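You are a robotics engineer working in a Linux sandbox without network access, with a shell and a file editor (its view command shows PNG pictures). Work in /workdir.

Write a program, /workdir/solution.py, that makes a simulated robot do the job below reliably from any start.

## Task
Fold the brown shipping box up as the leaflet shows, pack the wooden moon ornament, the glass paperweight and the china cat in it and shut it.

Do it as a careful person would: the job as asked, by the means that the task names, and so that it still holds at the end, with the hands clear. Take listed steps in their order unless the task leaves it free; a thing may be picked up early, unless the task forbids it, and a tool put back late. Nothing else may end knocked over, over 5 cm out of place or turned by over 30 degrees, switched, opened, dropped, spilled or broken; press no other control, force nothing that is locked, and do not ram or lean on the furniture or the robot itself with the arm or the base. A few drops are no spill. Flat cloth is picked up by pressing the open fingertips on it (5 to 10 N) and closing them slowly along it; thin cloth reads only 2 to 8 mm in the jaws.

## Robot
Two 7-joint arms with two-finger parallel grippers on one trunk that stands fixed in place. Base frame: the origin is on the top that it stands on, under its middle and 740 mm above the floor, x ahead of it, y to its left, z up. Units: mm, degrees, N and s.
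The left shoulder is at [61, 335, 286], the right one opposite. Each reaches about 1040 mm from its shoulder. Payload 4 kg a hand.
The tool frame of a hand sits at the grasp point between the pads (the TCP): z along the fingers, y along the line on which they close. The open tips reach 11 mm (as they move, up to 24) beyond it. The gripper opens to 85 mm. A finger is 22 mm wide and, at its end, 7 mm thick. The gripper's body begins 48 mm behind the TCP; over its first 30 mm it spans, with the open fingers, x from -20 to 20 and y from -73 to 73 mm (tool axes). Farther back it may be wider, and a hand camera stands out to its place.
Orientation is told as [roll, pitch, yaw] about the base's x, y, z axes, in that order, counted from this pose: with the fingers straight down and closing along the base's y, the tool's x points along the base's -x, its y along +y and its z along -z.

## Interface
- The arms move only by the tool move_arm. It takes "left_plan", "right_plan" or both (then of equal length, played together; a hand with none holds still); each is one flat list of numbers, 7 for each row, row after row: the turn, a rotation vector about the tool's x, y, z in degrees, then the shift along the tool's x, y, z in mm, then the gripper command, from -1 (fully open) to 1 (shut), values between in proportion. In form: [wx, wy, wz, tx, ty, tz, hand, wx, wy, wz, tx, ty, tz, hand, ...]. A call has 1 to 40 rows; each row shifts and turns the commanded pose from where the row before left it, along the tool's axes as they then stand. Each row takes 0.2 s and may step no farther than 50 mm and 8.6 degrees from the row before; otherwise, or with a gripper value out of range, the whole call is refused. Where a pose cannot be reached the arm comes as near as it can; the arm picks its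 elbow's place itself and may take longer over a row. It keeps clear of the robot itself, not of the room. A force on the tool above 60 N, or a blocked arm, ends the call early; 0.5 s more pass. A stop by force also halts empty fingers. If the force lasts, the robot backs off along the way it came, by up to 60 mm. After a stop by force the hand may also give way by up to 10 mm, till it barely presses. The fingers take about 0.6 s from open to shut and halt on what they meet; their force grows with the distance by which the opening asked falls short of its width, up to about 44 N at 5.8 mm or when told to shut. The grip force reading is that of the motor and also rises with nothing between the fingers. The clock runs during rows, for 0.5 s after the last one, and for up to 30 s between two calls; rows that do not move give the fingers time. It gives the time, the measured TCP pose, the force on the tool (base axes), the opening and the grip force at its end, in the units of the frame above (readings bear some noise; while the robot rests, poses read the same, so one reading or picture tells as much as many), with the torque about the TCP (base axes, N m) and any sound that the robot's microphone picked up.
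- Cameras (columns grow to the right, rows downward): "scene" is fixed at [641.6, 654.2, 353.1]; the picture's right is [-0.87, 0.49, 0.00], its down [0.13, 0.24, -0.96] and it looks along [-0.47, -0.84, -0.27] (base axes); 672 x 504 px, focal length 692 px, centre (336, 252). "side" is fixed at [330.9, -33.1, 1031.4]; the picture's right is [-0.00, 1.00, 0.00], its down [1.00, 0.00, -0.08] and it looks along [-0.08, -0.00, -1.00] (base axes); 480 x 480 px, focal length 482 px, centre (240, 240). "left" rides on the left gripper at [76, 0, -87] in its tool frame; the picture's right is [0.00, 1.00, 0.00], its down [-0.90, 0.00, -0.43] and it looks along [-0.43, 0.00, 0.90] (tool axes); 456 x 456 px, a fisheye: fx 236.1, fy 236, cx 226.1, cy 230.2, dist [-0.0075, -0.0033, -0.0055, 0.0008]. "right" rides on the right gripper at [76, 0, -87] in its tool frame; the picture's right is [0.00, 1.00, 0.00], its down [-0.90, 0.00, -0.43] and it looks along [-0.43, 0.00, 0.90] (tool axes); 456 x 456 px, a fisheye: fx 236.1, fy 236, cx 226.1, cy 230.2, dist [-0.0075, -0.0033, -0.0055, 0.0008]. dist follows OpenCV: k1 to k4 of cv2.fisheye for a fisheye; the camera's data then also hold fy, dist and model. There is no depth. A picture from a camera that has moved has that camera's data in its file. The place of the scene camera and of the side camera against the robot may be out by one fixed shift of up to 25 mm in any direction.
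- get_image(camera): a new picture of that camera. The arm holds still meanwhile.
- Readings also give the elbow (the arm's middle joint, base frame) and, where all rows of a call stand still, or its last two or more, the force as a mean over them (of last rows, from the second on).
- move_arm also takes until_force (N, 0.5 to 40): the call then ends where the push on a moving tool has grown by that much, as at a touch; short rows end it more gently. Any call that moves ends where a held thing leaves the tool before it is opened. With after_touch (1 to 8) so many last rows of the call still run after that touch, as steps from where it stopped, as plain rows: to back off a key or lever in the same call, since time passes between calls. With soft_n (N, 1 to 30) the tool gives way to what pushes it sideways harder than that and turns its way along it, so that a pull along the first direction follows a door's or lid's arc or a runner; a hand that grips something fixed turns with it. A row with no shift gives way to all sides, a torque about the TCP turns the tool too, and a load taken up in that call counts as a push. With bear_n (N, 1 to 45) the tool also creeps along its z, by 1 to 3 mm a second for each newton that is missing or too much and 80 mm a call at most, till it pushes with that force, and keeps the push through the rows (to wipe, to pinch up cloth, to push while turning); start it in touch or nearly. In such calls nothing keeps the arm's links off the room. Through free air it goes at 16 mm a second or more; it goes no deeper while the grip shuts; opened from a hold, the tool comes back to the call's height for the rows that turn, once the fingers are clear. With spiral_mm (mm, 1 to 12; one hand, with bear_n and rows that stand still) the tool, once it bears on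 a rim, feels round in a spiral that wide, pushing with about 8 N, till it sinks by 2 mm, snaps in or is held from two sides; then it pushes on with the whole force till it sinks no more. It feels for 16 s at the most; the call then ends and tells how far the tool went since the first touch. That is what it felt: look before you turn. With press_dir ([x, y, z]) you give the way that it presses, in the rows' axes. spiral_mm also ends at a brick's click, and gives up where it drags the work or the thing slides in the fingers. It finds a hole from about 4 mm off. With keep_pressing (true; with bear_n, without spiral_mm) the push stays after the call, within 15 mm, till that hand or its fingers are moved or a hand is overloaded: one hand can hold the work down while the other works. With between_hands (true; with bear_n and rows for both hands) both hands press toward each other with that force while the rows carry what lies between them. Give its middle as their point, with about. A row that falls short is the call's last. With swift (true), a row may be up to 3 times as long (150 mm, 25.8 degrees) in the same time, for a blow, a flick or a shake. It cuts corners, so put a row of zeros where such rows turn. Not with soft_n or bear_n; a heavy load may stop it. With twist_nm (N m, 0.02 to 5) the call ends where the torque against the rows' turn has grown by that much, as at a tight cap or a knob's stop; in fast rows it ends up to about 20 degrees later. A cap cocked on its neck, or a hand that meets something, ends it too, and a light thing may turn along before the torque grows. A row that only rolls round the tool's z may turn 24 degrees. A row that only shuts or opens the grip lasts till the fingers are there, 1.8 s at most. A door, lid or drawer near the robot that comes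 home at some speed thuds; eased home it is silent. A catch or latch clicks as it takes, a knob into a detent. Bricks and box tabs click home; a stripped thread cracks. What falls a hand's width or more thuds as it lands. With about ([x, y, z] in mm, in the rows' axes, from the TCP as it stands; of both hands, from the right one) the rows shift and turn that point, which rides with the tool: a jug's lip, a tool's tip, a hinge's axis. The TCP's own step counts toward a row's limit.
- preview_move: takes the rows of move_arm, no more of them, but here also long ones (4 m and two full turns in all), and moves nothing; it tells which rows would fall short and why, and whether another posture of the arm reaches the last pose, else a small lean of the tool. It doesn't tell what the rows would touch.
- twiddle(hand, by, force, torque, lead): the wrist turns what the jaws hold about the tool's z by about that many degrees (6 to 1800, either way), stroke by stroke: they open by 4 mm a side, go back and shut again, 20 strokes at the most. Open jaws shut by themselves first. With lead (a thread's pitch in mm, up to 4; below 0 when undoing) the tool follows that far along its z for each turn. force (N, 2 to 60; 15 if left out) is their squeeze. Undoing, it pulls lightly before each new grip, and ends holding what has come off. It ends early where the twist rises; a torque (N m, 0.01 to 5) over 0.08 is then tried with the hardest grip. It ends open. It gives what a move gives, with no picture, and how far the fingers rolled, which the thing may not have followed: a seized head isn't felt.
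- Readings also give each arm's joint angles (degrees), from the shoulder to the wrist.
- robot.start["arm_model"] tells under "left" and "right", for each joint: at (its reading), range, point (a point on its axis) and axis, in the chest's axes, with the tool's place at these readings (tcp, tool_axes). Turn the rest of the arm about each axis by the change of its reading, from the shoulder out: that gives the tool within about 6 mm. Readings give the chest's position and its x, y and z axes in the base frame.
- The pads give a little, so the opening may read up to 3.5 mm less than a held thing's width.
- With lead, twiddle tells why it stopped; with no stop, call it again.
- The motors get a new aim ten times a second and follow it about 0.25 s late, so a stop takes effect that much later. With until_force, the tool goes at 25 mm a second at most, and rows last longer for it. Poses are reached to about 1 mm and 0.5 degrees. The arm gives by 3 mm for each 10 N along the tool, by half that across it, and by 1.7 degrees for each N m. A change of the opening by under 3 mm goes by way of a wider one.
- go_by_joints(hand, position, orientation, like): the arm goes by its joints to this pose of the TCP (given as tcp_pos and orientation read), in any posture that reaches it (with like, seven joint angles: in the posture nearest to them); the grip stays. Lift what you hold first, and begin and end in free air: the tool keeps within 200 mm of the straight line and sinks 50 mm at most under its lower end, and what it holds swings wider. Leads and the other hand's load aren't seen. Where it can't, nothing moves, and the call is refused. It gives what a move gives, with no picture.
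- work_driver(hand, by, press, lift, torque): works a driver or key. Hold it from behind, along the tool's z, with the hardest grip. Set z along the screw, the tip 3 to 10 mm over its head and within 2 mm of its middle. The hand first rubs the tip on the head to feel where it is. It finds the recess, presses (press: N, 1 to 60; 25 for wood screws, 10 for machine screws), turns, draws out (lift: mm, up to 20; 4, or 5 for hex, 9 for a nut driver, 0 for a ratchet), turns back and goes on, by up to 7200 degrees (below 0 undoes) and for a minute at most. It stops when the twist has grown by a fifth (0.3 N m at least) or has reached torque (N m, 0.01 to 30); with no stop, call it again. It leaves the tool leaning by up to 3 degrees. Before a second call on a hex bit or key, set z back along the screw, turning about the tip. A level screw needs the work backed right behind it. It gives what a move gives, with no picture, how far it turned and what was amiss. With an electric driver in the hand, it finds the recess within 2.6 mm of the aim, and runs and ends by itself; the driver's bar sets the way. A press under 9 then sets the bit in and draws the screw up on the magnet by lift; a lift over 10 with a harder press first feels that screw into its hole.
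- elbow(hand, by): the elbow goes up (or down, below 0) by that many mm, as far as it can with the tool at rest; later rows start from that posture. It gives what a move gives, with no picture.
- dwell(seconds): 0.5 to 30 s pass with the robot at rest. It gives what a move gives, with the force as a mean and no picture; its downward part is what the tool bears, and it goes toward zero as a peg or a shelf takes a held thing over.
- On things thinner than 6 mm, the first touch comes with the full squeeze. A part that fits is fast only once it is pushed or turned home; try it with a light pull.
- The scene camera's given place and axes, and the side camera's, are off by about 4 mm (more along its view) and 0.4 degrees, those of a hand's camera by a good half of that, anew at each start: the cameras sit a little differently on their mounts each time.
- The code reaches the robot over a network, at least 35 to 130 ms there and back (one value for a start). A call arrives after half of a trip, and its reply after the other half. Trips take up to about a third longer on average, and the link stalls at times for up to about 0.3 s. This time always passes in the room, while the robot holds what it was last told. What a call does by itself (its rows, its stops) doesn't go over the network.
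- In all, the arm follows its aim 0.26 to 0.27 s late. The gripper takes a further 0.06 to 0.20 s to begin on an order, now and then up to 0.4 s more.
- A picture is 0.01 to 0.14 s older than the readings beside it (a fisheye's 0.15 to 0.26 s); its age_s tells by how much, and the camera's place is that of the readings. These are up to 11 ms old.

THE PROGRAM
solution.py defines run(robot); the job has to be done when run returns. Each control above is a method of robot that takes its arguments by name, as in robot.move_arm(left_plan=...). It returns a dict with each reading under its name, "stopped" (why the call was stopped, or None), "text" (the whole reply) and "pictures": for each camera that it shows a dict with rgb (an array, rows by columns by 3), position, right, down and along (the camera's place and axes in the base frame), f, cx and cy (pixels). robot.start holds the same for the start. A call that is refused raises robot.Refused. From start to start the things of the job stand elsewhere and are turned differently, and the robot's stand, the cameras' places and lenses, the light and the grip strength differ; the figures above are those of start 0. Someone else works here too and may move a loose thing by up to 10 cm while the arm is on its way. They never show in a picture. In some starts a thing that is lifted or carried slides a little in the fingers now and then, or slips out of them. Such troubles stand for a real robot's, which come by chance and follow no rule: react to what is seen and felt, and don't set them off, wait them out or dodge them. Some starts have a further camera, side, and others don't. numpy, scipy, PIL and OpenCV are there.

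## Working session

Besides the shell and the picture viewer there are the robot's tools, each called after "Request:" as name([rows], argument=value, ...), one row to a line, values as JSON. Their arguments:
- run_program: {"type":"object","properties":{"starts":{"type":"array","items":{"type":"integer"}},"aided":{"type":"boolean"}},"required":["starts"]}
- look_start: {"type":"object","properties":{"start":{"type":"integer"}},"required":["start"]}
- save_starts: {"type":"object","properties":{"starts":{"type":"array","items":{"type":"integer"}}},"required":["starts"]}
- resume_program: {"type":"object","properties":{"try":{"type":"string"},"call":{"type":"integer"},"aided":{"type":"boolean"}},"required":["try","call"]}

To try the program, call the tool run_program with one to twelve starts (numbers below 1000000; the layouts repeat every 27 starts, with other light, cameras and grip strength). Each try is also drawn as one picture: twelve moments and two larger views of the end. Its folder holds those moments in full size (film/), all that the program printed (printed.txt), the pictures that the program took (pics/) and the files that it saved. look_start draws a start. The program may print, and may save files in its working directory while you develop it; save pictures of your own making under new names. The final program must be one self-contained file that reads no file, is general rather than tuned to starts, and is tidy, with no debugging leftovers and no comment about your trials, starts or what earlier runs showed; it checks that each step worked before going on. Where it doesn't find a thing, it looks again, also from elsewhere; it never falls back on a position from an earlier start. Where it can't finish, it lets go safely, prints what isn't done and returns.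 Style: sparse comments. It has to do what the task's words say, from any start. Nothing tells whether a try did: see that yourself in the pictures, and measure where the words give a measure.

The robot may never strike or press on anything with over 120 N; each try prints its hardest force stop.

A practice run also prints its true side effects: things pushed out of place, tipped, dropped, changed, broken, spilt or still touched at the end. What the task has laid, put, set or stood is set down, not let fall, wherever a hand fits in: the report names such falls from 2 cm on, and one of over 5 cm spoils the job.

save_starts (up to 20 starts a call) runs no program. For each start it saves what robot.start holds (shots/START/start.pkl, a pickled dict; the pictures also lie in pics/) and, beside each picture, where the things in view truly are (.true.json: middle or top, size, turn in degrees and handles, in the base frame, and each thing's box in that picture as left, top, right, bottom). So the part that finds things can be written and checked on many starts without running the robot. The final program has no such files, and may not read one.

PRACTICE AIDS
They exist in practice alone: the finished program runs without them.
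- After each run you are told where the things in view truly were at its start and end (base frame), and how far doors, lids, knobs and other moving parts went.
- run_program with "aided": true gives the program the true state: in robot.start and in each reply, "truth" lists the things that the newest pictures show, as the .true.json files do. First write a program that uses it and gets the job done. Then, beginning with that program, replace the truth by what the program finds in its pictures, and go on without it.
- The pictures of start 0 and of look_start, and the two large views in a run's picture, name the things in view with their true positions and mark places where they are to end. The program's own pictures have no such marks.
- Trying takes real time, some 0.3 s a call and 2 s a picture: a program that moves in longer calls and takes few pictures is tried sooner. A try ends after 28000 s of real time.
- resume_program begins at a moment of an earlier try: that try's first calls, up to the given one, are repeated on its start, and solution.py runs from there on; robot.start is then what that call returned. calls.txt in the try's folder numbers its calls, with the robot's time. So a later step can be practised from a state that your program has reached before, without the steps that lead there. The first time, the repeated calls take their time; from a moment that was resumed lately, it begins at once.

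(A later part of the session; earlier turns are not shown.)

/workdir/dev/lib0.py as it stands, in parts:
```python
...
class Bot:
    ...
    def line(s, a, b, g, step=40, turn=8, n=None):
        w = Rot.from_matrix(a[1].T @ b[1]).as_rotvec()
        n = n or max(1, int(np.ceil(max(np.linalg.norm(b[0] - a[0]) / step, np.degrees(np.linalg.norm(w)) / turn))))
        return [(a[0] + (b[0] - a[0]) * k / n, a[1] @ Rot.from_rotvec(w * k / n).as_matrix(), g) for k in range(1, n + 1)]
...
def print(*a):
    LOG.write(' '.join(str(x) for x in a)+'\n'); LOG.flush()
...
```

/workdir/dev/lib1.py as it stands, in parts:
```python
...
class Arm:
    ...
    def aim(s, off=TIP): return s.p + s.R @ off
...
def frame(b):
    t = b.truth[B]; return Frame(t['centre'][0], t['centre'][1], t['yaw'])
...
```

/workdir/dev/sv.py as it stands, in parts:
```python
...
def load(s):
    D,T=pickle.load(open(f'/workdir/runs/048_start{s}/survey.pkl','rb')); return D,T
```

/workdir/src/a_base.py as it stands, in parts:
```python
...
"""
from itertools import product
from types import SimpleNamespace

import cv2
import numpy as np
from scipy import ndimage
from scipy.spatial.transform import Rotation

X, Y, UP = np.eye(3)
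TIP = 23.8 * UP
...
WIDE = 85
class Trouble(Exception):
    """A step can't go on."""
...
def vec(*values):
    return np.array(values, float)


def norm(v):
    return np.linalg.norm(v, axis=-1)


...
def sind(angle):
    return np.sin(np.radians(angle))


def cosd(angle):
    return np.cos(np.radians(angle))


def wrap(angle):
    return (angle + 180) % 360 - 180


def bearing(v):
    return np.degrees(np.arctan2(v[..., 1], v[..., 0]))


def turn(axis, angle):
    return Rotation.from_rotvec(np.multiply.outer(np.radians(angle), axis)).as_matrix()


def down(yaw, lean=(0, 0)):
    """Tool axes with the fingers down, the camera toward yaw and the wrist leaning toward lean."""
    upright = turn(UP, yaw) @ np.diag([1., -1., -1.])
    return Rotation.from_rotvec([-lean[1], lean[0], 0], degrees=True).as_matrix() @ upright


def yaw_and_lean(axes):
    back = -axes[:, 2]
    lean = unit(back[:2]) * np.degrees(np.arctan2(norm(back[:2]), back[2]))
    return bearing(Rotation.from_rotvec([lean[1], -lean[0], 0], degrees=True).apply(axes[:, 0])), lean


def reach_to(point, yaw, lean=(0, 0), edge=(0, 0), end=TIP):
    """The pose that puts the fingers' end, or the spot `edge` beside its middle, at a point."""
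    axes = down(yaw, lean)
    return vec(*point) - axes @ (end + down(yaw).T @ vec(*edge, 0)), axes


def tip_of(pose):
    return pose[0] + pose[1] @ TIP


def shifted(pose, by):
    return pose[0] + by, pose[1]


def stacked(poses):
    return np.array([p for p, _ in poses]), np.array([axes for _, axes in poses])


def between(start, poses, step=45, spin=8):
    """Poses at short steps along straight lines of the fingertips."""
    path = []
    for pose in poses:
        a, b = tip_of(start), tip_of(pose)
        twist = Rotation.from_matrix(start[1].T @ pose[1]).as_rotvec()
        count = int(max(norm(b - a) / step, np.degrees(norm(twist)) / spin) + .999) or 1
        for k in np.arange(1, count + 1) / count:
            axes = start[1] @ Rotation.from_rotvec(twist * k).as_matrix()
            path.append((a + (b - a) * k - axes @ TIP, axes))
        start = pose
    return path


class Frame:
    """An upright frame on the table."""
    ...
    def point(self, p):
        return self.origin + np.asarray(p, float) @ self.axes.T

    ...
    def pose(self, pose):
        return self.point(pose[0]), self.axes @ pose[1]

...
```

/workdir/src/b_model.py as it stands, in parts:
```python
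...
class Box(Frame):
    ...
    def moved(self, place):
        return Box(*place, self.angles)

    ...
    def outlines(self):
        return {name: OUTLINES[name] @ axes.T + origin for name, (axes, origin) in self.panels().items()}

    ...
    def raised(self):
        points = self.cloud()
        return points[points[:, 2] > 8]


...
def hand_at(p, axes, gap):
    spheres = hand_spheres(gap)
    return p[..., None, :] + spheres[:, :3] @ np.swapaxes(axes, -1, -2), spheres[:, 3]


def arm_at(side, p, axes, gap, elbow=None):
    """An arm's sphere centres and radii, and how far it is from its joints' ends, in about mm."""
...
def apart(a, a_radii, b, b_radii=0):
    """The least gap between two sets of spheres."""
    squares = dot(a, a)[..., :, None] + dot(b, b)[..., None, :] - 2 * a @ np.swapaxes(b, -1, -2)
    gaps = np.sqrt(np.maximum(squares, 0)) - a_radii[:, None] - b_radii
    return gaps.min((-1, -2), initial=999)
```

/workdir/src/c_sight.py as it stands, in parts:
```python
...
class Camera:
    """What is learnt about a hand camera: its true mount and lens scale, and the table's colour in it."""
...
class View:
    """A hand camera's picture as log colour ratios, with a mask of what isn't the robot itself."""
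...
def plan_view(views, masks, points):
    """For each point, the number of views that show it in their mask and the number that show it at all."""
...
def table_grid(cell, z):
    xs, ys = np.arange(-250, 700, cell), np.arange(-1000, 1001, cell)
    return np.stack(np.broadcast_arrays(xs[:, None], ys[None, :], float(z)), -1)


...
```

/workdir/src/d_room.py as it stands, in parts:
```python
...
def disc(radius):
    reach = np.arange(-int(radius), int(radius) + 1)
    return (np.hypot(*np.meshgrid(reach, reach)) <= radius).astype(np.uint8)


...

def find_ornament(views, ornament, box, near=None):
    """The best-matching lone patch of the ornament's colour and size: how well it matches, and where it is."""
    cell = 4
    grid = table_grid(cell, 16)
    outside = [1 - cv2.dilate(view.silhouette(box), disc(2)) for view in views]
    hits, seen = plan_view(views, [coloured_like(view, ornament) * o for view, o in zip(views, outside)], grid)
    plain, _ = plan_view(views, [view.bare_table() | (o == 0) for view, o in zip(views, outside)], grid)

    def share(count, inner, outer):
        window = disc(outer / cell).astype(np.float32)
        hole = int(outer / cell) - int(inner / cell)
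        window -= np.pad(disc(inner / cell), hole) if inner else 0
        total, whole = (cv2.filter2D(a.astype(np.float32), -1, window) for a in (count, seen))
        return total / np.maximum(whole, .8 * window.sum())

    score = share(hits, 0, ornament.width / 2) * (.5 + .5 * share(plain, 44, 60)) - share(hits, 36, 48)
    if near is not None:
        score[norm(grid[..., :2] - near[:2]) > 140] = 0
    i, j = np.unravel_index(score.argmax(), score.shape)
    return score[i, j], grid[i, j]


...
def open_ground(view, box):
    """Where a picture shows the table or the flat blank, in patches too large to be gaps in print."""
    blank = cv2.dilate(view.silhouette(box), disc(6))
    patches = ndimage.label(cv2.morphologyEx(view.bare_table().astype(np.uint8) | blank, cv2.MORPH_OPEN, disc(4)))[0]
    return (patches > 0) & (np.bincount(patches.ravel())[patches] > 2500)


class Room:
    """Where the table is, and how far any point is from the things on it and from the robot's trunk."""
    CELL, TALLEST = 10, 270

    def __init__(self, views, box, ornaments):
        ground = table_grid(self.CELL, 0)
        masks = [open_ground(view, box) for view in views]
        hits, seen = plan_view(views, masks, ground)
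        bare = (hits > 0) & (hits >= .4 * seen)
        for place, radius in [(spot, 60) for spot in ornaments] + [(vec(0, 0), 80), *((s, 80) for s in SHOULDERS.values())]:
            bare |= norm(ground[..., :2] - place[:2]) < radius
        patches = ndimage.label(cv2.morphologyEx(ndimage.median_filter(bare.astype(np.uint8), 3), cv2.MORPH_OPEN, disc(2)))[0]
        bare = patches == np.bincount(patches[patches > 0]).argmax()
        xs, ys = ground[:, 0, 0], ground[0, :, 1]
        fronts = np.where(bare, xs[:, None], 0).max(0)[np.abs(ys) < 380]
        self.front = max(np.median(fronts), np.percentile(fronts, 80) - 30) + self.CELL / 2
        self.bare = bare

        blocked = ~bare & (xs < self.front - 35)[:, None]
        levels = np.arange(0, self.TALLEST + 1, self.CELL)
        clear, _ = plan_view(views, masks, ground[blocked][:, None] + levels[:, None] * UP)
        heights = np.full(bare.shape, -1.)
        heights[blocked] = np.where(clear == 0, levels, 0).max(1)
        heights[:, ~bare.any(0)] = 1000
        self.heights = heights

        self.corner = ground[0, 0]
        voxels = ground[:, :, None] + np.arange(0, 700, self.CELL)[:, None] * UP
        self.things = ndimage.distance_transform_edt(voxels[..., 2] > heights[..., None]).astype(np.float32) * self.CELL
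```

```bash
cd /workdir; cut -c1-250 runs/040_start17/log.txt | sed -e 's/RS=.*IW=[0-9]*//' -e 's/box \[/[/' | grep -v "^TEXT" | awk 'NR<=9 || NR>=18' | head -62; tail -18 runs/040_start17/solution.py | head -8
```

```text
#0 254s  [259, -56, 2] 0.0  
#9 276s in [254, -54, 2] -1.0   RW=2 | l [33.4 -0.7  1.7] F[18.5  3.5  0.2] | r [-133.4   -0.4    5.8] F[ -6.3 -11.4  42.8]
#10 277s more [252, -54, 2] -1.0   RW=2 | l [32.5 -0.6  1.3] F[19.8  1.9  1.3] | r [-134.4    0.2    5.7] F[ -7.  -10.8  42.2]
#11 279s arc [252, -54, 2] -1.0   RW=24 | l [29.2 -0.7 15.4] F[20.4  2.9  2.8] | r [-134.6    0.5    5.7] F[ -7.7 -10.8  42.3]
#12 281s arc [252, -54, 2] -1.0   RW=45 | l [22.1 -0.6 26. ] F[11.5  2.   3.8] | r [-134.6    0.5    5.7] F[ -7.3 -11.   42.1]
#13 283s up [252, -53, 2] -1.0   RW=92 | l [-4.1 -0.3 25. ] F[ 5.4 -0.2  1.7] | r [-134.6    0.5    5.7] F[ -7.8 -11.   42.4]
#14 284s over [252, -53, 2] -1.0   RW=85 | l [ 0.2 -0.3 23.3] F[ 2.  -0.2 -0.2] | r [-134.6    0.6    5.7] F[ -7.6 -10.6  42.5]
#15 286s dwell 1 [252, -53, 2] -1.0   RW=85 | l [ 0.2 -0.3 23.3] F[ 2.3  0.7 -0.7]
#16 288s rel [252, -53, 2] -1.0   RW=46 | l [40.5 -0.4 23.1] F[-0.   0.  -0.1] | r [-134.6    0.7    5.7] F[ -7.3 -10.5  42.4]
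#31 312s dwell 1 [260, -55, 2] -1.0   RW=46 LW=79 | r [ 0.5  0.1 24.7] F[ 2.3 -0.8 -1. ]
#32 314s rel [260, -55, 2] -1.0   RW=46 LW=46 | r [39.7 -0.8 25. ] F[ 0.1 -0.2 -0.2] | l [-137.2    1.9    5.2] F[-5.3 -3.2 41.9]
#34 317s  [258, -55, 2] -1.0   RW=46 LW=46
#41 337s in [261, -57, 2] 0.0   RW=46 LW=46 | l [35.7  2.4  0. ] F[29.5 -3.6  6.6] | r [-115.1   -2.     5.6] F[-12.    5.8  43.3]
#42 340s arc [262, -59, 2] 1.0   FL=20 RW=46 LW=46 | l [32.3  4.  12.6] F[27.7 -0.5  4. ] | r [-115.9   -2.1    5.8] F[-12.9   5.5  43.6]
#43 341s arc [262, -59, 2] 1.0   FL=42 RW=46 LW=46 | l [25.5  3.6 24.6] F[16.5  1.3  8.2] | r [-115.9   -2.1    5.8] F[-13.3   5.7  43.6]
#44 343s up [262, -59, 2] 1.0   FL=93 RW=46 LW=46 | l [-2.2  0.2 24.8] F[ 5.  -0.8  1.2] | r [-115.9   -2.2    5.8] F[-12.9   5.8  43.9]
#45 346s over [262, -59, 2] 1.0   FL=172 RW=46 LW=46 | l [-43.8  -0.3   7.8] F[-1.3  0.6  3.5] | r [-115.8   -2.2    5.8] F[-13.1   5.7  43.7]
#46 352s dwell 6 [263, -58, 2] 1.0   FL=172 RW=46 LW=45 | l [-43.5  -0.4   7.8] F[-1.1  0.8  3.7]
#47 354s rel [263, -58, 2] 1.0   FL=102 RW=46 LW=45 | l [21.6  0.5 32.4] F[ 0.4  0.1 -0.3] | r [-115.3   -2.4    5.9] F[-12.1   5.5  43.5]
#49 357s  [262, -59, 2] 1.0   FL=102 RW=46 LW=45
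#57 372s pinch 2.9 [262, -59, 2] 1.0   FL=97 RW=46 LW=45 | l [ 44.7 262.5  21. ] F[-0.8 -2.1 -0.1]
#58 375s lift [263, -58, 3] 1.0 1  BW=27 LID=10 FL=92 RW=46 LW=45 | l [ 44.4 219.2 126.5] F[-1.5 -5.6 -4.7]
#60 380s lower [263, -57, 2] 1.0   BW=14 LID=2 FL=95 RW=46 LW=45 | l [ 44.2 252.2  71.3] F[-1.1 -3.1 -1.5]
#62 383s free [263, -57, 2] 1.0   BW=8 LID=-1 FL=95 RW=46 LW=45
#64 389s up [263, -57, 2] 1.0   BW=27 LID=14 FL=95 RW=46 LW=45 | l [ 43.4 226.7 109.3] F[-0.2  4.7  3.2] | r [-20.5 -18.2   7.3] F[-0.3  0.9 24.8]
#65 392s up [263, -57, 2] 1.0   BW=86 LID=11 FL=95 RW=46 LW=45 | l [ 44.6  67.8 176.4] F[-0.   0.6  0. ] | r [-20.5 -18.2   7.3] F[-0.4  0.4 25.2]
#66 397s  [263, -57, 2] 1.0   BW=87 LID=10 FL=95 RW=46 LW=45
#67 400s rel [263, -57, 2] 1.0   BW=41 FL=95 RW=46 LW=45 | l [ 44.1 240.2  87.1] F[ 0.2  0.3 -0.3] | r [-20.5 -18.3   7.3] F[-0.5  0.6 24.6]
#69 403s  [263, -58, 2] 1.0   BW=41 FL=95 RW=46 LW=45
china cat {'name': 'china cat', 'centre': [261.0, 494.0, 14.0], 'size': [55.0, 40.0, 27.0], 'yaw': 14.0, 'tilt': 0, 'foot_top_z': [0.0, 28.0]} gap 39.1 39.1 [-0.4 -0.1  0.5]
#79 423s set [263, -58, 2] 1.0   BW=41 FL=95 RW=46 LW=45 | l [55.   4.1 28.9] F[-0.4  0.8 -0.1]
[53.1  4.1 17. ]
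wooden moon ornament {'name': 'wooden moon ornament', 'centre': [158.0, 597.0, 14.0], 'size': [48.0, 48.0, 28.0], 'yaw': -8.0, 'tilt': 0, 'foot_top_z': [0.0, 28.0]} gap 48.1 48.1 [ 0.  -0.1  0.1]
#89 447s set [263, -58, 2] 1.0   BW=41 FL=95 RW=46 LW=45 | l [-58.1   0.1  24.7] F[-0.3  0.4  0.7]
[-59.   0.  17.]
glass paperweight {'name': 'glass paperweight', 'centre': [352.0, 532.0, 16.0], 'size': [48.0, 48.0, 31.0], 'yaw': -74.0, 'tilt': 0, 'foot_top_z': [0.0, 31.0]} gap 0.1 0.1 [-0.2  0.2  0.5]
RESYNC 97 left 6.0 0.3 [ 75.8  37.7  19.3 106.4 -18.4  38.9 -47. ] []
#99 473s set [263, -58, 2] 1.0   BW=41 FL=95 RW=46 LW=45 | l [-5.6  3.7 26.9] F[-0.8  0.4  0.7]
[109.2 642.2  16. ]
#102 476s  [263, -59, 2] 1.0   BW=40 FL=95 RW=46 LW=45
#107 487s up [263, -58, 2] 1.0   BW=76 LID=5 FL=95 RW=46 LW=45 | l [ 19.9 109.9 170. ] F[-0.  -0.4 -0.2] | r [ 30.2 -71.1  48.1] F[-0.6 -1.8 19.8]
#108 490s shut [263, -58, 2] 1.0   BW=91 LID=40 FL=95 RW=46 LW=45 | l [ 18.9   1.4 135.3] F[0.5 0.8 0.2] | r [ 30.2 -71.1  48.1] F[-0.6 -2.  19.6]
#109 491s more [263, -58, 2] 1.0   BW=91 LID=49 FL=95 RW=46 LW=45 | l [ 19.6 -10.2 123.9] F[-0.7  0.2  0.7] | r [ 30.2 -71.1  48.1] F[-0.8 -1.8 19.7]
#110 492s more [263, -58, 2] 1.0   BW=91 LID=54 FL=95 RW=41 LW=39 | l [ 19.7 -16.9 114.9] F[0.8 0.8 2.1] | r [ 30.2 -71.1  48.1] F[-0.7 -1.8 20.1]
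#111 493s more [263, -58, 2] 1.0   BW=91 LID=59 FL=95 RW=32 LW=30 | l [ 18.9 -23.3 106.6] F[0.9 1.9 1.8] | r [ 30.2 -71.1  48.1] F[-1.1 -1.9 19.7]
#113 502s rel [263, -58, 2] 1.0   BW=49 LID=32 FL=95 RW=35 LW=35 | l [ 18.8 173.  150.3] F[0.2 0.5 0. ] | r [ 30.3 -71.   48.1] F[-0.7 -1.5 19.5]
#115 504s  [263, -58, 2] 1.0   BW=48 LID=32 FL=95 RW=35 LW=35
    b.take(b.r.dwell(seconds=5))
    mv([A(a) for a in (45, 55, 65, 75, 85, 95, 105)] + [(C(60), T(10))], 'rel')
    work.go(work.aim() + W.dir(0, 15, 60)); hold.lift(100); tell(b)
def run(robot):
    b = Bot(robot); tell(b); L, R = b.left, b.right
    W = frame(b); L.lift(80); L.travel(W(170, 260, 200), W.down(0)); R.lift(60)
    crease(b, (94.6, 205), 0, 37.4, L, R, (-140, 0), 85, t=1)
    crease(b, (-94.6, 205), 180, 37.4, R, L, (-140, 0), 85, t=1)
```

```bash
cd /workdir; python3 -c "import scipy,numpy,sys,cv2; print(scipy.__version__,numpy.__version__,sys.version,cv2.__version__)"; python3 - <<'EOF'
import pickle
D,T=pickle.load(open('/workdir/runs/048_start29/survey.pkl','rb')); r=D[0][2]; print({k:v for k,v in r.items() if k!='text'}); print(r['text'][:100])
EOF
head -c 900 runs/046_start2/log.txt; grep -h "elbow" runs/*/log.txt | grep -v "_elbow" | head -5; grep -h "^STOP" runs/*/log.txt | sed -e 's/[0-9]\+/N/g' | sort | uniq -c
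```

```text
1.16.1 2.3.5 3.13.15 (main, Aug  5 2026, 12:25:43) [GCC 15.3.0] 4.12.0
{'stopped': None, 'time_s': 7.0, 'left_tcp_pos': [368.8, 199.6, 353.3], 'left_orientation': [-0.1, 0.1, -179.9], 'left_contact_force': [0.0, 0.4, -0.5], 'left_mean force': [-0.02, -0.12, -0.02], 'left_ft_torque': [-0.02, 0.01, 0.02], 'left_finger_gap': 0.1, 'left_gripper_force': 22.4, 'left_joint angles': [24.5, 3.1, 1.8, 94.7, 0.0, 82.0, -22.8], 'left_elbow': [82.5, 324.5, 705.4], 'right_tcp_pos': [370.0, -201.3, 354.6], 'right_orientation': [-0.1, 0.0, -179.9], 'right_contact_force': [-0.3, -0.2, 0.6], 'right_mean force': [-0.39, 0.13, -0.03], 'right_ft_torque': [0.03, -0.02, -0.01], 'right_finger_gap': 0.0, 'right_gripper_force': 22.3, 'right_joint angles': [49.6, 2.8, 29.2, 95.2, -1.5, 82.3, -20.2], 'right_elbow': [80.8, -318.5, 708.2], "left joints allow a turn about the tool's z of": [200.0, -150.0], "right joints allow a turn about the tool's z of": [150.0, -190.0], 'chest position': [0.0, 0.0, 285.8], 'chest axes': [[1.0, 0.0, 0.0], [0.0, 1.0, 0.0], [0.0, 0.0, 1.0]]}
time_s: 7.0
left_tcp_pos: [368.8, 199.6, 353.3]
left_orientation: [-0.1, 0.1, -179.9]
left_contact_f
370 200 330 -90 (0, 0) (array([370.3, 200.8, 329.3]), array([17.2,  3.5, -5.7, 94.4,  0.4, 82.1, 67. ]), array([ 88. , 325.9, 707.9])) (array([ 369.7, -198.9,  330. ]), array([39.5,  2.9, 18. , 95. , -1. , 82.1, 68.5]), array([  79.3, -318.3,  706. ]))
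370 200 330 0 (0, 0) (array([370.1, 200.1, 329.8]), array([ 20. ,   3.5,  -2.5,  94.3,   0. ,  82.3, -22.3]), array([ 84.2, 325.4, 706.5])) (array([ 370.2, -200.2,  329.6]), array([ 40.3,   3. ,  19.2,  95.1,  -1.1,  82.1, -20.9]), array([  80.9, -319.2,  706.9]))
370 140 330 60 (0, 0) (array([369.9, 140.1, 330.2]), array([ 28.7,   7. ,  -3.2,  90.3,   0.5,  82.6, -91.9]), array([104.4, 313.6, 702.9])) (array([ 369.5, -139.8,  329.1]), array([ 52.2,   6.7,  23.8,  91.3,  -2.6,  82.3, -88.1]), array([  93.4, -293.1,  703.9]))
300 110 320 0 (0, 0) (array([300.5, 109.6, 320.5]), array([ 31.3,   2.6, -11.5,  97.1,   0.5,  80.4, -42.9]), array(elbow right [  72.5 -322.6  707.2] [  72.5 -322.6  707.2] [  63.5    1.3   24.6  126.2   -1.    52.7 -127.1] 0.9
elbow left [129.5 307.5 700.3] [129.5 307.5 700.3] [ 21.    9.9  -1.  112.    0.3  57.9 -23.1] 0.9
elbow right [ 123.7 -258.7  699.1] [ 123.7 -258.7  699.1] [ 51.5  13.3   9.4 138.  -36.1  23.  -98.8] 1.1
elbow left [ 77.  323.1 707.7] [ 77.  323.1 707.7] [ 35.4   2.5  23.5 131.9 -21.9  44.7 -87.5] 0.9
elbow left [ 20.7 347.7 705.2] [ 22.4 349.3 704.8] [ 17.6  -6.   10.3 105.1   1.   80.6  -7.3] 0.9
      2 STOP N stopped in row N (left hand): the force on the tool passed its limit at N N (the readings are from after the stop); the commanded pose is now the measured one
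      5 STOP N stopped in row N (right hand): the arm was blocked (upper arm on something outside); the commanded pose is now the measured one
      1 STOP N stopped in row N (right hand): the arm was blocked; the commanded pose is now the measured one
      1 STOP N stopped in row N (right hand): the force on the tool passed its limit at N N (the readings are from after the stop); the commanded pose is now the measured one
      2 STOP N stopped in row N (right hand): the held thing left the tool; the commanded pose is now the measured one
     10 STOP stopped in row N (left hand): the force on the tool changed by as much
      1 STOP stopped in row N (right hand): the force on the tool changed by as mu
     30 STOP stopped in row N (right hand): the force on the tool changed by as muc
      1 STOP stopped in row N (right hand): the force on the tool passed its limit at N N (the readings are from after the stop); the commanded pose is now the measured one
      1 STOP stopped in row N (right hand): the held thing left the tool; the commanded pose is now the measured one
```

```bash
cd /workdir; python3 - <<'EOF'
p='src/a_base.py'; s=open(p).read()
s=s.replace('''from itertools import product
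from types import SimpleNamespace
''','''import re
from functools import cached_property
from itertools import product
from types import SimpleNamespace
''').replace('''from scipy import ndimage
''','''from scipy import ndimage
from scipy.spatial import cKDTree
''')
s=s.replace('''def turn(axis, angle):
    return Rotation.from_rotvec(np.multiply.outer(np.radians(angle), axis)).as_matrix()


def down(yaw, lean=(0, 0)):
    """Tool axes with the fingers down, the camera toward yaw and the wrist leaning toward lean."""
    upright = turn(UP, yaw) @ np.diag([1., -1., -1.])
    return Rotation.from_rotvec([-lean[1], lean[0], 0], degrees=True).as_matrix() @ upright
''','''def toward(angle, length=1):
    return vec(cosd(angle), sind(angle)) * length


def rotation(vectors):
    return Rotation.from_rotvec(np.radians(vectors).reshape(-1, 3)).as_matrix().reshape(*vectors.shape, 3)


def turn(axis, angle):
    return rotation(np.multiply.outer(angle, axis))


def twist(a, b):
    """The rotation vector from axes a to axes b, in a."""
    return Rotation.from_matrix(a.T @ b).as_rotvec(degrees=True)


def down(yaw, lean=(0, 0)):
    """Tool axes with the fingers down, the camera toward yaw and the wrist leaning toward lean."""
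    return rotation(np.asarray(lean, float) @ [Y, -X]) @ turn(UP, yaw) * (1, -1, -1)
''')
s=s.replace('''    return bearing(Rotation.from_rotvec([lean[1], -lean[0], 0], degrees=True).apply(axes[:, 0])), lean
''','''    return bearing(rotation(lean @ [-Y, X]) @ axes[:, 0]), lean
''')
s=s.replace('''        a, b = tip_of(start), tip_of(pose)
        twist = Rotation.from_matrix(start[1].T @ pose[1]).as_rotvec()
        count = int(max(norm(b - a) / step, np.degrees(norm(twist)) / spin) + .999) or 1
        for k in np.arange(1, count + 1) / count:
            axes = start[1] @ Rotation.from_rotvec(twist * k).as_matrix()
''','''        a, b, change = tip_of(start), tip_of(pose), twist(start[1], pose[1])
        count = int(max(norm(b - a) / step, norm(change) / spin) + .999) or 1
        for k in np.arange(1, count + 1) / count:
            axes = start[1] @ rotation(change * k)
''')
s=s.replace('''def stacked(poses):''','''def raised_to(pose, height):
    return shifted(pose, UP * max(0, height - tip_of(pose)[2]))


def stacked(poses):''')
open(p,'w').write(s)

p='src/d_room.py'; s=open(p).read()
s=s.replace('''def find_ornament(views, ornament, box, near=None):
    """The best-matching lone patch of the ornament's colour and size: how well it matches, and where it is."""
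    cell = 4
    grid = table_grid(cell, 16)
''','''def find_ornament(views, ornament, box):
    """The best-matching lone patch of the ornament's colour and size: how well it matches, and where it is."""
    cell = 4
    grid = table_grid(cell, 16)
''')
s=s[:s.index('class Room:')]+'''class Room:
    """Where the table ends, and how far any point is from the things on it and from the robot's trunk.

    Until it is mapped, all the room counts as filled to the height of the tallest things.
    """
    CELL, TALLEST = 10, 270

    def __init__(self):
        self.ground = table_grid(self.CELL, 0)
        self.axes = np.ix_(self.ground[:, 0, 0], self.ground[0, :, 1], np.arange(0., 700, self.CELL))
        self.trunk = self.distances(TRUNK)
        self.things = np.broadcast_to(self.axes[2] - self.TALLEST, self.trunk.shape)
        self.front = 0
        self.set_loose([])

    def distances(self, spheres):
        field = np.full([axis.size for axis in self.axes], 999, np.float32)
        for *centre, radius in spheres:
            squares = [np.float32(axis - c) ** 2 for axis, c in zip(self.axes, centre)]
            np.minimum(field, np.sqrt(sum(squares)) - np.float32(radius), field)
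        return field

    def set_loose(self, spots):
        self.furniture = np.minimum(self.things, self.distances([(x, y, 8, 34) for x, y, _ in spots]))
        self.everything = np.minimum(self.furniture, self.trunk)

    def map(self, views, box, spots):
        """Whatever isn't bare table is a thing, as tall as no picture disproves."""
        masks = [open_ground(view, box) for view in views]
        hits, seen = plan_view(views, masks, self.ground)
        bare = (hits > 0) & (hits >= .4 * seen)
        for place, radius in [(spot, 60) for spot in spots] + [(foot, 105) for foot in (vec(20, 0), *SHOULDERS.values())]:
            bare |= norm(self.ground[..., :2] - place[:2]) < radius
        specks = ndimage.label(~bare)[0]
        bare |= np.bincount(specks.ravel())[specks] < 14
        patches = ndimage.label(cv2.morphologyEx(bare.astype(np.uint8), cv2.MORPH_OPEN, disc(2)))[0]
        bare = patches == np.bincount(patches[patches > 0]).argmax()
        xs, ys, zs = (axis.ravel() for axis in self.axes)
        fronts = np.where(bare, xs[:, None], 0).max(0)[np.abs(ys) < 380]
        self.front = max(np.median(fronts), np.percentile(fronts, 80) - 30) + self.CELL / 2

        blocked, levels = ~bare & (xs < self.front - 35)[:, None], zs[zs <= self.TALLEST]
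        clear, _ = plan_view(views, masks, self.ground[blocked][:, None] + levels[:, None] * UP)
        heights = np.full(bare.shape, -1.)
        heights[blocked] = np.where(clear == 0, levels, 0).max(1)
        heights[:, ~bare.any(0)] = np.inf
        self.things = ndimage.distance_transform_edt(zs > heights[..., None]).astype(np.float32) * self.CELL
        self.set_loose(spots)

    def distance(self, points, field=None):
        index = np.moveaxis((points - self.ground[0, 0]) / self.CELL, -1, 0)
        return ndimage.map_coordinates(self.everything if field is None else field, index, order=1, mode='nearest')

    def margin(self, side, p, axes, gap):
        """How much room an arm has at these poses, and its spheres there."""
        centres, radii, slack = arm_at(side, p, axes, gap)
        return np.minimum((self.distance(centres) - radii).min(-1), slack), centres, radii
'''
s=s.replace('''    if near is not None:
        score[norm(grid[..., :2] - near[:2]) > 140] = 0
''','')
open(p,'w').write(s)
EOF
cat > src/e_robot.py <<'EOF'
# Moving and feeling

class Arm:
    """One arm's readings, and the pose and opening that it was last told."""

    def __init__(self, name, side, reply):
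        self.name, self.side, self.camera = name, side, Camera()
        self.read(reply)
        self.aim, self.opening = self.pose, min(self.gap, WIDE)
        self.pressing = self.carrying = False

    def read(self, reply):
        def reading(key):
            return np.array(reply[f'{self.name}_{key}'], float)

        axes = Rotation.from_euler('xyz', reading('orientation'), degrees=True).as_matrix() * (-1, 1, -1)
        self.pose, self.elbow, self.gap = (reading('tcp_pos'), axes), reading('elbow'), float(reading('finger_gap'))
        self.force = reading('mean force' if f'{self.name}_mean force' in reply else 'contact_force')

    @property
    def lag(self):
        return self.pose[0] - self.aim[0]

    def spheres(self):
        return arm_at(self.side, *self.pose, self.gap, self.elbow)[:2]

    def rows(self, path):
        rows = []
        for (p, axes), (q, turned) in zip([self.aim] + path, path):
            rows += [*twist(axes, turned), *(axes.T @ (q - p)), 1 - 2 * self.opening / WIDE]
        return [float(value) for value in rows]


class Hands:
    """The robot's controls, in terms of poses in the base frame."""

    def __init__(self, robot):
        self.robot, self.clicks = robot, 0
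        self.arms = {1: Arm('left', 1, robot.start), -1: Arm('right', -1, robot.start)}

    def call(self, control, **arguments):
        try:
            reply = getattr(self.robot, control)(**arguments)
        except self.robot.Refused as refusal:
            raise Trouble(f'a call was refused ({refusal})') from refusal
        if 'left_tcp_pos' in reply:
            for arm in self.arms.values():
                arm.read(reply)
        self.clicks += sum(line.count('click') for line in reply['text'].split('\n') if line.startswith('heard'))
        return reply

    def play(self, paths, rest=2, **options):
        """Plays the arms' paths together. Returns whether a touch that was asked for ended them."""
        count = max(map(len, paths.values())) + rest
        paths = {arm: path + path[-1:] * (count - len(path)) for arm, path in paths.items()}
        for first in range(0, count, 40):
            part = {arm: path[first:first + 40] for arm, path in paths.items()}
            reply = self.call('move_arm', **{arm.name + '_plan': arm.rows(path) for arm, path in part.items()}, **options)
            stop, short = reply['stopped'], re.findall(r'short by ([\d.]+) mm and ([\d.]+) degrees', reply['text'])
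            for arm, path in part.items():
                arm.aim = arm.pose if stop or short else path[-1]
            if any(float(mm) > 12 or float(degrees) > 6 for mm, degrees in short):
                raise Trouble('a pose was out of reach')
            if stop and 'held thing left' in stop and not any(arm.carrying for arm in paths):
                done = first + int(re.search(r'row (\d+)', stop)[1])
                return self.play({arm: between(arm.aim, path[min(done, count - 1):]) for arm, path in paths.items()}, 0, **options)
            if stop and 'changed by as much' not in stop:
                raise Trouble(stop)
            if stop:
                return True
            paths = {arm: path[:first + 40] + between(arm.aim, path[first + 40:]) for arm, path in paths.items()} if short else paths
        return False

    def move(self, arm, *poses, step=45, spin=8, **options):
        return self.play({arm: between(arm.aim, poses, step, spin)}, **options)

    def dwell(self, seconds):
        self.call('dwell', seconds=seconds)

    def grip(self, arm, opening):
        arm.opening = opening
        self.play({arm: [arm.aim]}, rest=3)

    def touch(self, arm, pose, above=9, below=7, force=3):
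        """Lowers the hand onto what is expected at pose. Returns how far above that it touched."""
        self.move(arm, shifted(pose, (above + 14) * UP), shifted(pose, above * UP), step=30, rest=1)
        if not self.move(arm, shifted(pose, -below * UP), step=3, until_force=force):
            raise Trouble('the hand felt nothing where it should have')
        return arm.pose[0][2] - pose[0][2]

    def press(self, arm, force, path=None):
        """Bears down, along a path if one is given, and keeps the push."""
        arm.pressing = True
        self.play({arm: path or [arm.aim] * 2}, bear_n=force, keep_pressing=True,
                  press_dir=[float(value) for value in -arm.aim[1][2]])

    def lift(self, arm, height):
        if arm.pressing:
            self.move(arm, shifted(arm.aim, 40 * UP), step=20)
            arm.aim, arm.pressing = arm.pose, False
        if tip_of(arm.aim)[2] < height - 1:
            self.move(arm, raised_to(arm.aim, height), step=35)

    def reaches(self, paths):
        """Whether the robot's own check lets the arms follow these paths, and with their elbows raised if need be."""
        plans = {arm.name + '_plan': arm.rows(between(arm.aim, (path + path[-1:])[1::2] if len(path) > 40 else path, 200, 30)[:40])
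                 for arm, path in paths.items()}
        length = max(map(len, plans.values()))
        plans = {key: rows + ([0.] * 6 + rows[-1:]) * ((length - len(rows)) // 7) for key, rows in plans.items()}
        short = re.findall(r'short by ([\d.]+) mm and ([\d.]+) degrees', self.call('preview_move', **plans)['text'])
        return not any(float(mm) > 8 or float(degrees) > 4 for mm, degrees in short)

    def raise_elbow(self, arm):
        top = arm_at(arm.side, *arm.pose, 0)[0][-3]
        if norm(top - arm.elbow) > 60 and top[2] - arm.elbow[2] > 6:
            self.call('elbow', hand=arm.name, by=min(200, top[2] - arm.elbow[2] + 10))
            arm.aim = arm.pose

    def look(self, *arms):
        views = []
        for arm in arms or self.arms.values():
            picture = self.call('get_image', camera=arm.name)['pictures'][arm.name]
            own, other = (np.column_stack(self.arms[side].spheres()) for side in (arm.side, -arm.side))
            views.append(View(picture, arm.camera, np.vstack([TRUNK, other, own[[0, 5, -2, -1]]])))
        return views
EOF
cat > src/f_plan.py <<'EOF'
# Planning

AMPLE, FAIR, LEAST = 25, 11, -9
BEYOND_FINGERS = np.r_[2:5, 7:17]


def styles(**choices):
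    """All combinations of the choices, each of which maps its values to what they cost."""
    return [SimpleNamespace(**dict(zip(choices, values)), cost=sum(choices[key][v] for key, v in zip(choices, values)))
            for values in product(*choices.values())]


def leans(*sizes):
    return {(0, 0): 0} | {tuple(toward(angle, size)): size / 8 for size in sizes for angle in range(0, 360, 45)}


def any_yaw(spacing):
    return dict.fromkeys(range(0, 360, spacing), 0)


class Role:
    """The ways that one hand may take its part in a step, each as key poses in the box's frame."""

    def __init__(self, ways, path, card=(), gap=0, with_box=True):
        p, axes = stacked([stacked(path(way)) for way in ways])
        centres, radii = hand_at(p, axes, gap)
        near = np.arange(len(radii)) if p.shape[1] == 1 else BEYOND_FINGERS
        clear = np.full(len(ways), 99.)
        if len(card):
            clear = (cKDTree(card).query(centres[..., near, :])[0] - radii[near]).min((1, 2)) + 16
        keep = np.flatnonzero(clear > min(14, clear.max() - 4))
        self.ways, self.p, self.axes, self.gap, self.with_box = [ways[k] for k in keep], p[keep], axes[keep], gap, with_box
        self.costs = np.array([way.cost for way in self.ways]) + np.maximum(AMPLE - clear[keep], 0) / 4

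    def rate(self, side, box, room, arm=None):
        """Each way's margin, cost and spheres with this arm."""
        p, axes = (box.point(self.p), box.axes @ self.axes) if self.with_box else (self.p, self.axes)
        margins, centres, radii = room.margin(side, p, axes, self.gap)
        costs = self.costs
        if arm:
            costs = costs + norm(p[:, 0] - arm.aim[0]) / 300 + np.linalg.norm(axes[:, 0] - arm.aim[1], axis=(1, 2)) / 3
        return SimpleNamespace(margins=np.minimum(margins.min(1), AMPLE), costs=costs, centres=centres, radii=radii)


def parking(side):
    return [reach_to((x, side * y, 330), side * yaw) for x, y, yaw in
            ((370, 200, -60), (340, 290, -45), (370, 420, -45), (130, 660, 0), (470, 260, -90))]


PARKED = {side: Role(styles(spot=dict(enumerate([0, 0, 1, 2, 2]))), lambda way: [parking(side)[way.spot]], with_box=False)
          for side in (1, -1)}


def arrange(step, box, room, arms=None):
    """The best choice of arms and ways for a step with the box where it is."""
    best = SimpleNamespace(score=-999, margin=-999)
    for side in step.sides:
        work = step.work.rate(side, box, room, arms and arms[side])
        if (work.margins - work.costs).max() < max(best.score, -45):
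            best.score = max(best.score, min(-45, work.margins.max()) - 20)
            continue
        role = step.help or PARKED[-side]
        helper = role.rate(-side, box, room, arms and arms[-side])
        margins = np.minimum(np.minimum(work.margins[:, None], helper.margins), step.hands_apart)
        costs = work.costs[:, None] + helper.costs
        order = np.argsort(costs - margins, axis=None)[:96]
        for batch in np.array_split(order, max(1, len(order) // 8)):
            w, h = np.unravel_index(batch, costs.shape)
            if (margins - costs)[w[0], h[0]] <= best.score:
                break
            gaps = apart(work.centres[w][:, :, None], work.radii, helper.centres[h][:, None], helper.radii).min((1, 2))
            least = np.minimum(margins[w, h], gaps)
            k = (least - costs[w, h]).argmax()
            if least[k] - costs[w[k], h[k]] > best.score:
                best = SimpleNamespace(score=least[k] - costs[w[k], h[k]], margin=least[k], side=side,
                                       work=step.work.ways[w[k]], help=role.ways[h[k]])
    return best


def setting(step, box, room):
    """How much room the card itself has for a step, and how well the table bears it."""
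    clear = room.distance(box.point(step.swept)).min(initial=99) + 8
    return min(clear, room.front - box.point(step.footing)[:, 0].max())


def prospect(step, box, room):
    margin = setting(step, box, room)
    return margin - 20 if margin < LEAST else min(margin, arrange(step, box, room).score)


def slides_clear(box, places, room):
    """For each place, whether the box can slide straight there."""
    own = box.moved((0, 0, 0))
    outline, standing = np.vstack(list(own.outlines().values()))[::2], own.raised()[::2]
    stops = box.place + np.linspace(0, 1, 9)[:, None, None] * (places - box.place)
    axes, origins = turn(UP, stops[..., 2]), (stops * (1, 1, 0))[..., None, :]
    clear = room.distance(origins + outline @ np.swapaxes(axes, -1, -2), room.furniture).min(-1)
    if len(standing):
        clear = np.minimum(clear, room.distance(origins + standing @ np.swapaxes(axes, -1, -2), room.trunk).min(-1))
    needed = np.minimum(14, clear[0] - 2 + np.linspace(0, 10, 9)[:, None])
    return (clear >= needed).all(0) & (places[:, 0] < room.front - 70)


def better_places(steps, box, room):
    """Places to which the box can slide, best first: good for the next step and for many after it."""
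    values = {}

    def rate(places):
        places = np.array([place for place in places if tuple(place) not in values]).reshape(-1, 3)
        for place in places[slides_clear(box, places, room)] if len(places) else ():
            there = Frame(*place)
            least = prospect(steps[0], there, room)
            value = 5 * min(least, 18) - norm((place - box.place) * (1, 1, 2)) / 40
            for step in steps[1:]:
                if least > 2:
                    least = min(least, prospect(step, there, room))
                    value += np.clip(least, 0, 18)
            values[tuple(place)] = value
        return sorted(values, key=values.get, reverse=True)

    moves = np.array([k * axis for axis in np.eye(3) for k in (1, -1)])
    ranked = rate([*product(range(60, 400, 40), range(-300, 301, 60), box.yaw + np.arange(-90, 91, 30)),
                   *product(range(60, 400, 40), range(-270, 301, 60), box.yaw + vec(-15, 0, 15)),
                   *(box.place + moves * (20, 30, 10))])
    for seeds, size in ((5, 1), (3, 1), (2, .5), (1, .5), (1, .3)):
        ranked = rate([vec(*seed) + move * (20, 30, 12) * size for seed in ranked[:seeds] for move in moves])
    return [vec(*place) for place in ranked]


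def as_state(side, pose):
    """A pose as fingertip position, yaw and lean, with the yaw counted the way the wrist can turn."""
    yaw, lean = yaw_and_lean(pose[1])
    outward = bearing(pose[0] - WRIST * pose[1][:, 2] - SHOULDERS[side])
    return np.r_[tip_of(pose), outward + wrap(yaw - outward), lean]


def as_poses(states):
    axes = down(states[..., 3], states[..., 4:])
    return states[..., :3] - axes @ TIP, axes


def route(side, start, goal, gap, room, card, other, load=False):
    """A free way for one arm, as poses at short steps, or None. A load is kept low."""
    a, b = as_state(side, start), as_state(side, goal)
    floor, tree = min(a[2], b[2]), cKDTree(card) if len(card) else None
    pace = vec(45, 45, 40, 8, 8, 8)

    def rate(ways):
        states = (ways[:, :-1, None] + np.linspace(0, 1, 11)[:, None] * np.diff(ways, axis=1)[:, :, None]).reshape(len(ways), -1, 6)
        p, axes = as_poses(states)
        margins, centres, radii = room.margin(side, p, axes, gap)
        margins = np.minimum(margins, apart(centres, radii, *other))
        if load:
            centres, radii = np.concatenate([p[:, :, None], centres], 2), np.r_[26, radii]
            margins = np.minimum(margins, room.distance(p) - 30)
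        if tree:
            margins = np.minimum(margins, (tree.query(centres[:, :, :17], distance_upper_bound=90)[0] - radii[:17]).min(-1))
        from_ends = [margins[:, k, None] - 1 + norm((states - end) / pace) * 6 for k, end in ((0, a), (-1, b))]
        wanted = np.minimum(np.minimum(*from_ends), 14 if load else 22)
        lack = np.maximum(wanted - margins, 0)
        rows = (np.abs(np.diff(ways, axis=1)) / pace).max(-1).sum(1)
        fit = (margins > np.minimum(wanted, 8) - 4).all(1)
        return rows + 2 * lack.max(1) + 3 * lack.mean(1) + 100 * ~fit + load * states[..., 2].mean(1) / 3, fit

    ways = []
    for height, bulge in product((0, 70, 130, 200, 270, 340), (None, 270, 340, 420)):
        first, last = (np.r_[end[:2], max(end[2], height), end[3:]] for end in (a, b))
        middle = (first + last) / 2
        if bulge:
            headings = [bearing(end[:3] - SHOULDERS[side]) for end in (a, b)]
            middle[:2] = SHOULDERS[side][:2] + toward(np.mean(headings), bulge)
        ways.append([a, first, middle, last, b])
    ways, chance = np.array(ways), np.random.default_rng(0)
    costs, fit = rate(ways)
    for attempt in range(14):
        order = costs.argsort()[:6]
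        ways, costs, fit = ways[order], costs[order], fit[order]
        if fit[0] and attempt >= (5 if load else 0):
            break
        tried = np.repeat(ways, 12, 0)
        tried[:, 1:-1] += chance.normal(size=(len(tried), 3, 6)) * pace * chance.uniform(.1, 1.5, (len(tried), 3, 1)) * (1, 1, 1, 2, .8, .8)
        tried[:, 1:-1, 2], tried[..., 4:] = np.maximum(tried[:, 1:-1, 2], floor), np.clip(tried[..., 4:], -50, 50)
        ways, (costs, fit) = np.vstack([ways, tried]), (np.r_[old, new] for old, new in zip((costs, fit), rate(tried)))
    if not fit[costs.argmin()]:
        return None
    way = ways[costs.argmin()]
    states = [np.linspace(u, v, int((np.abs(v - u) / pace).max()) + 2)[1:] for u, v in zip(way, way[1:]) if norm(v - u) > 1]
    return between(start, list(zip(*as_poses(np.vstack(states))))) if states else [goal]
EOF
```

```text
(no output)
```

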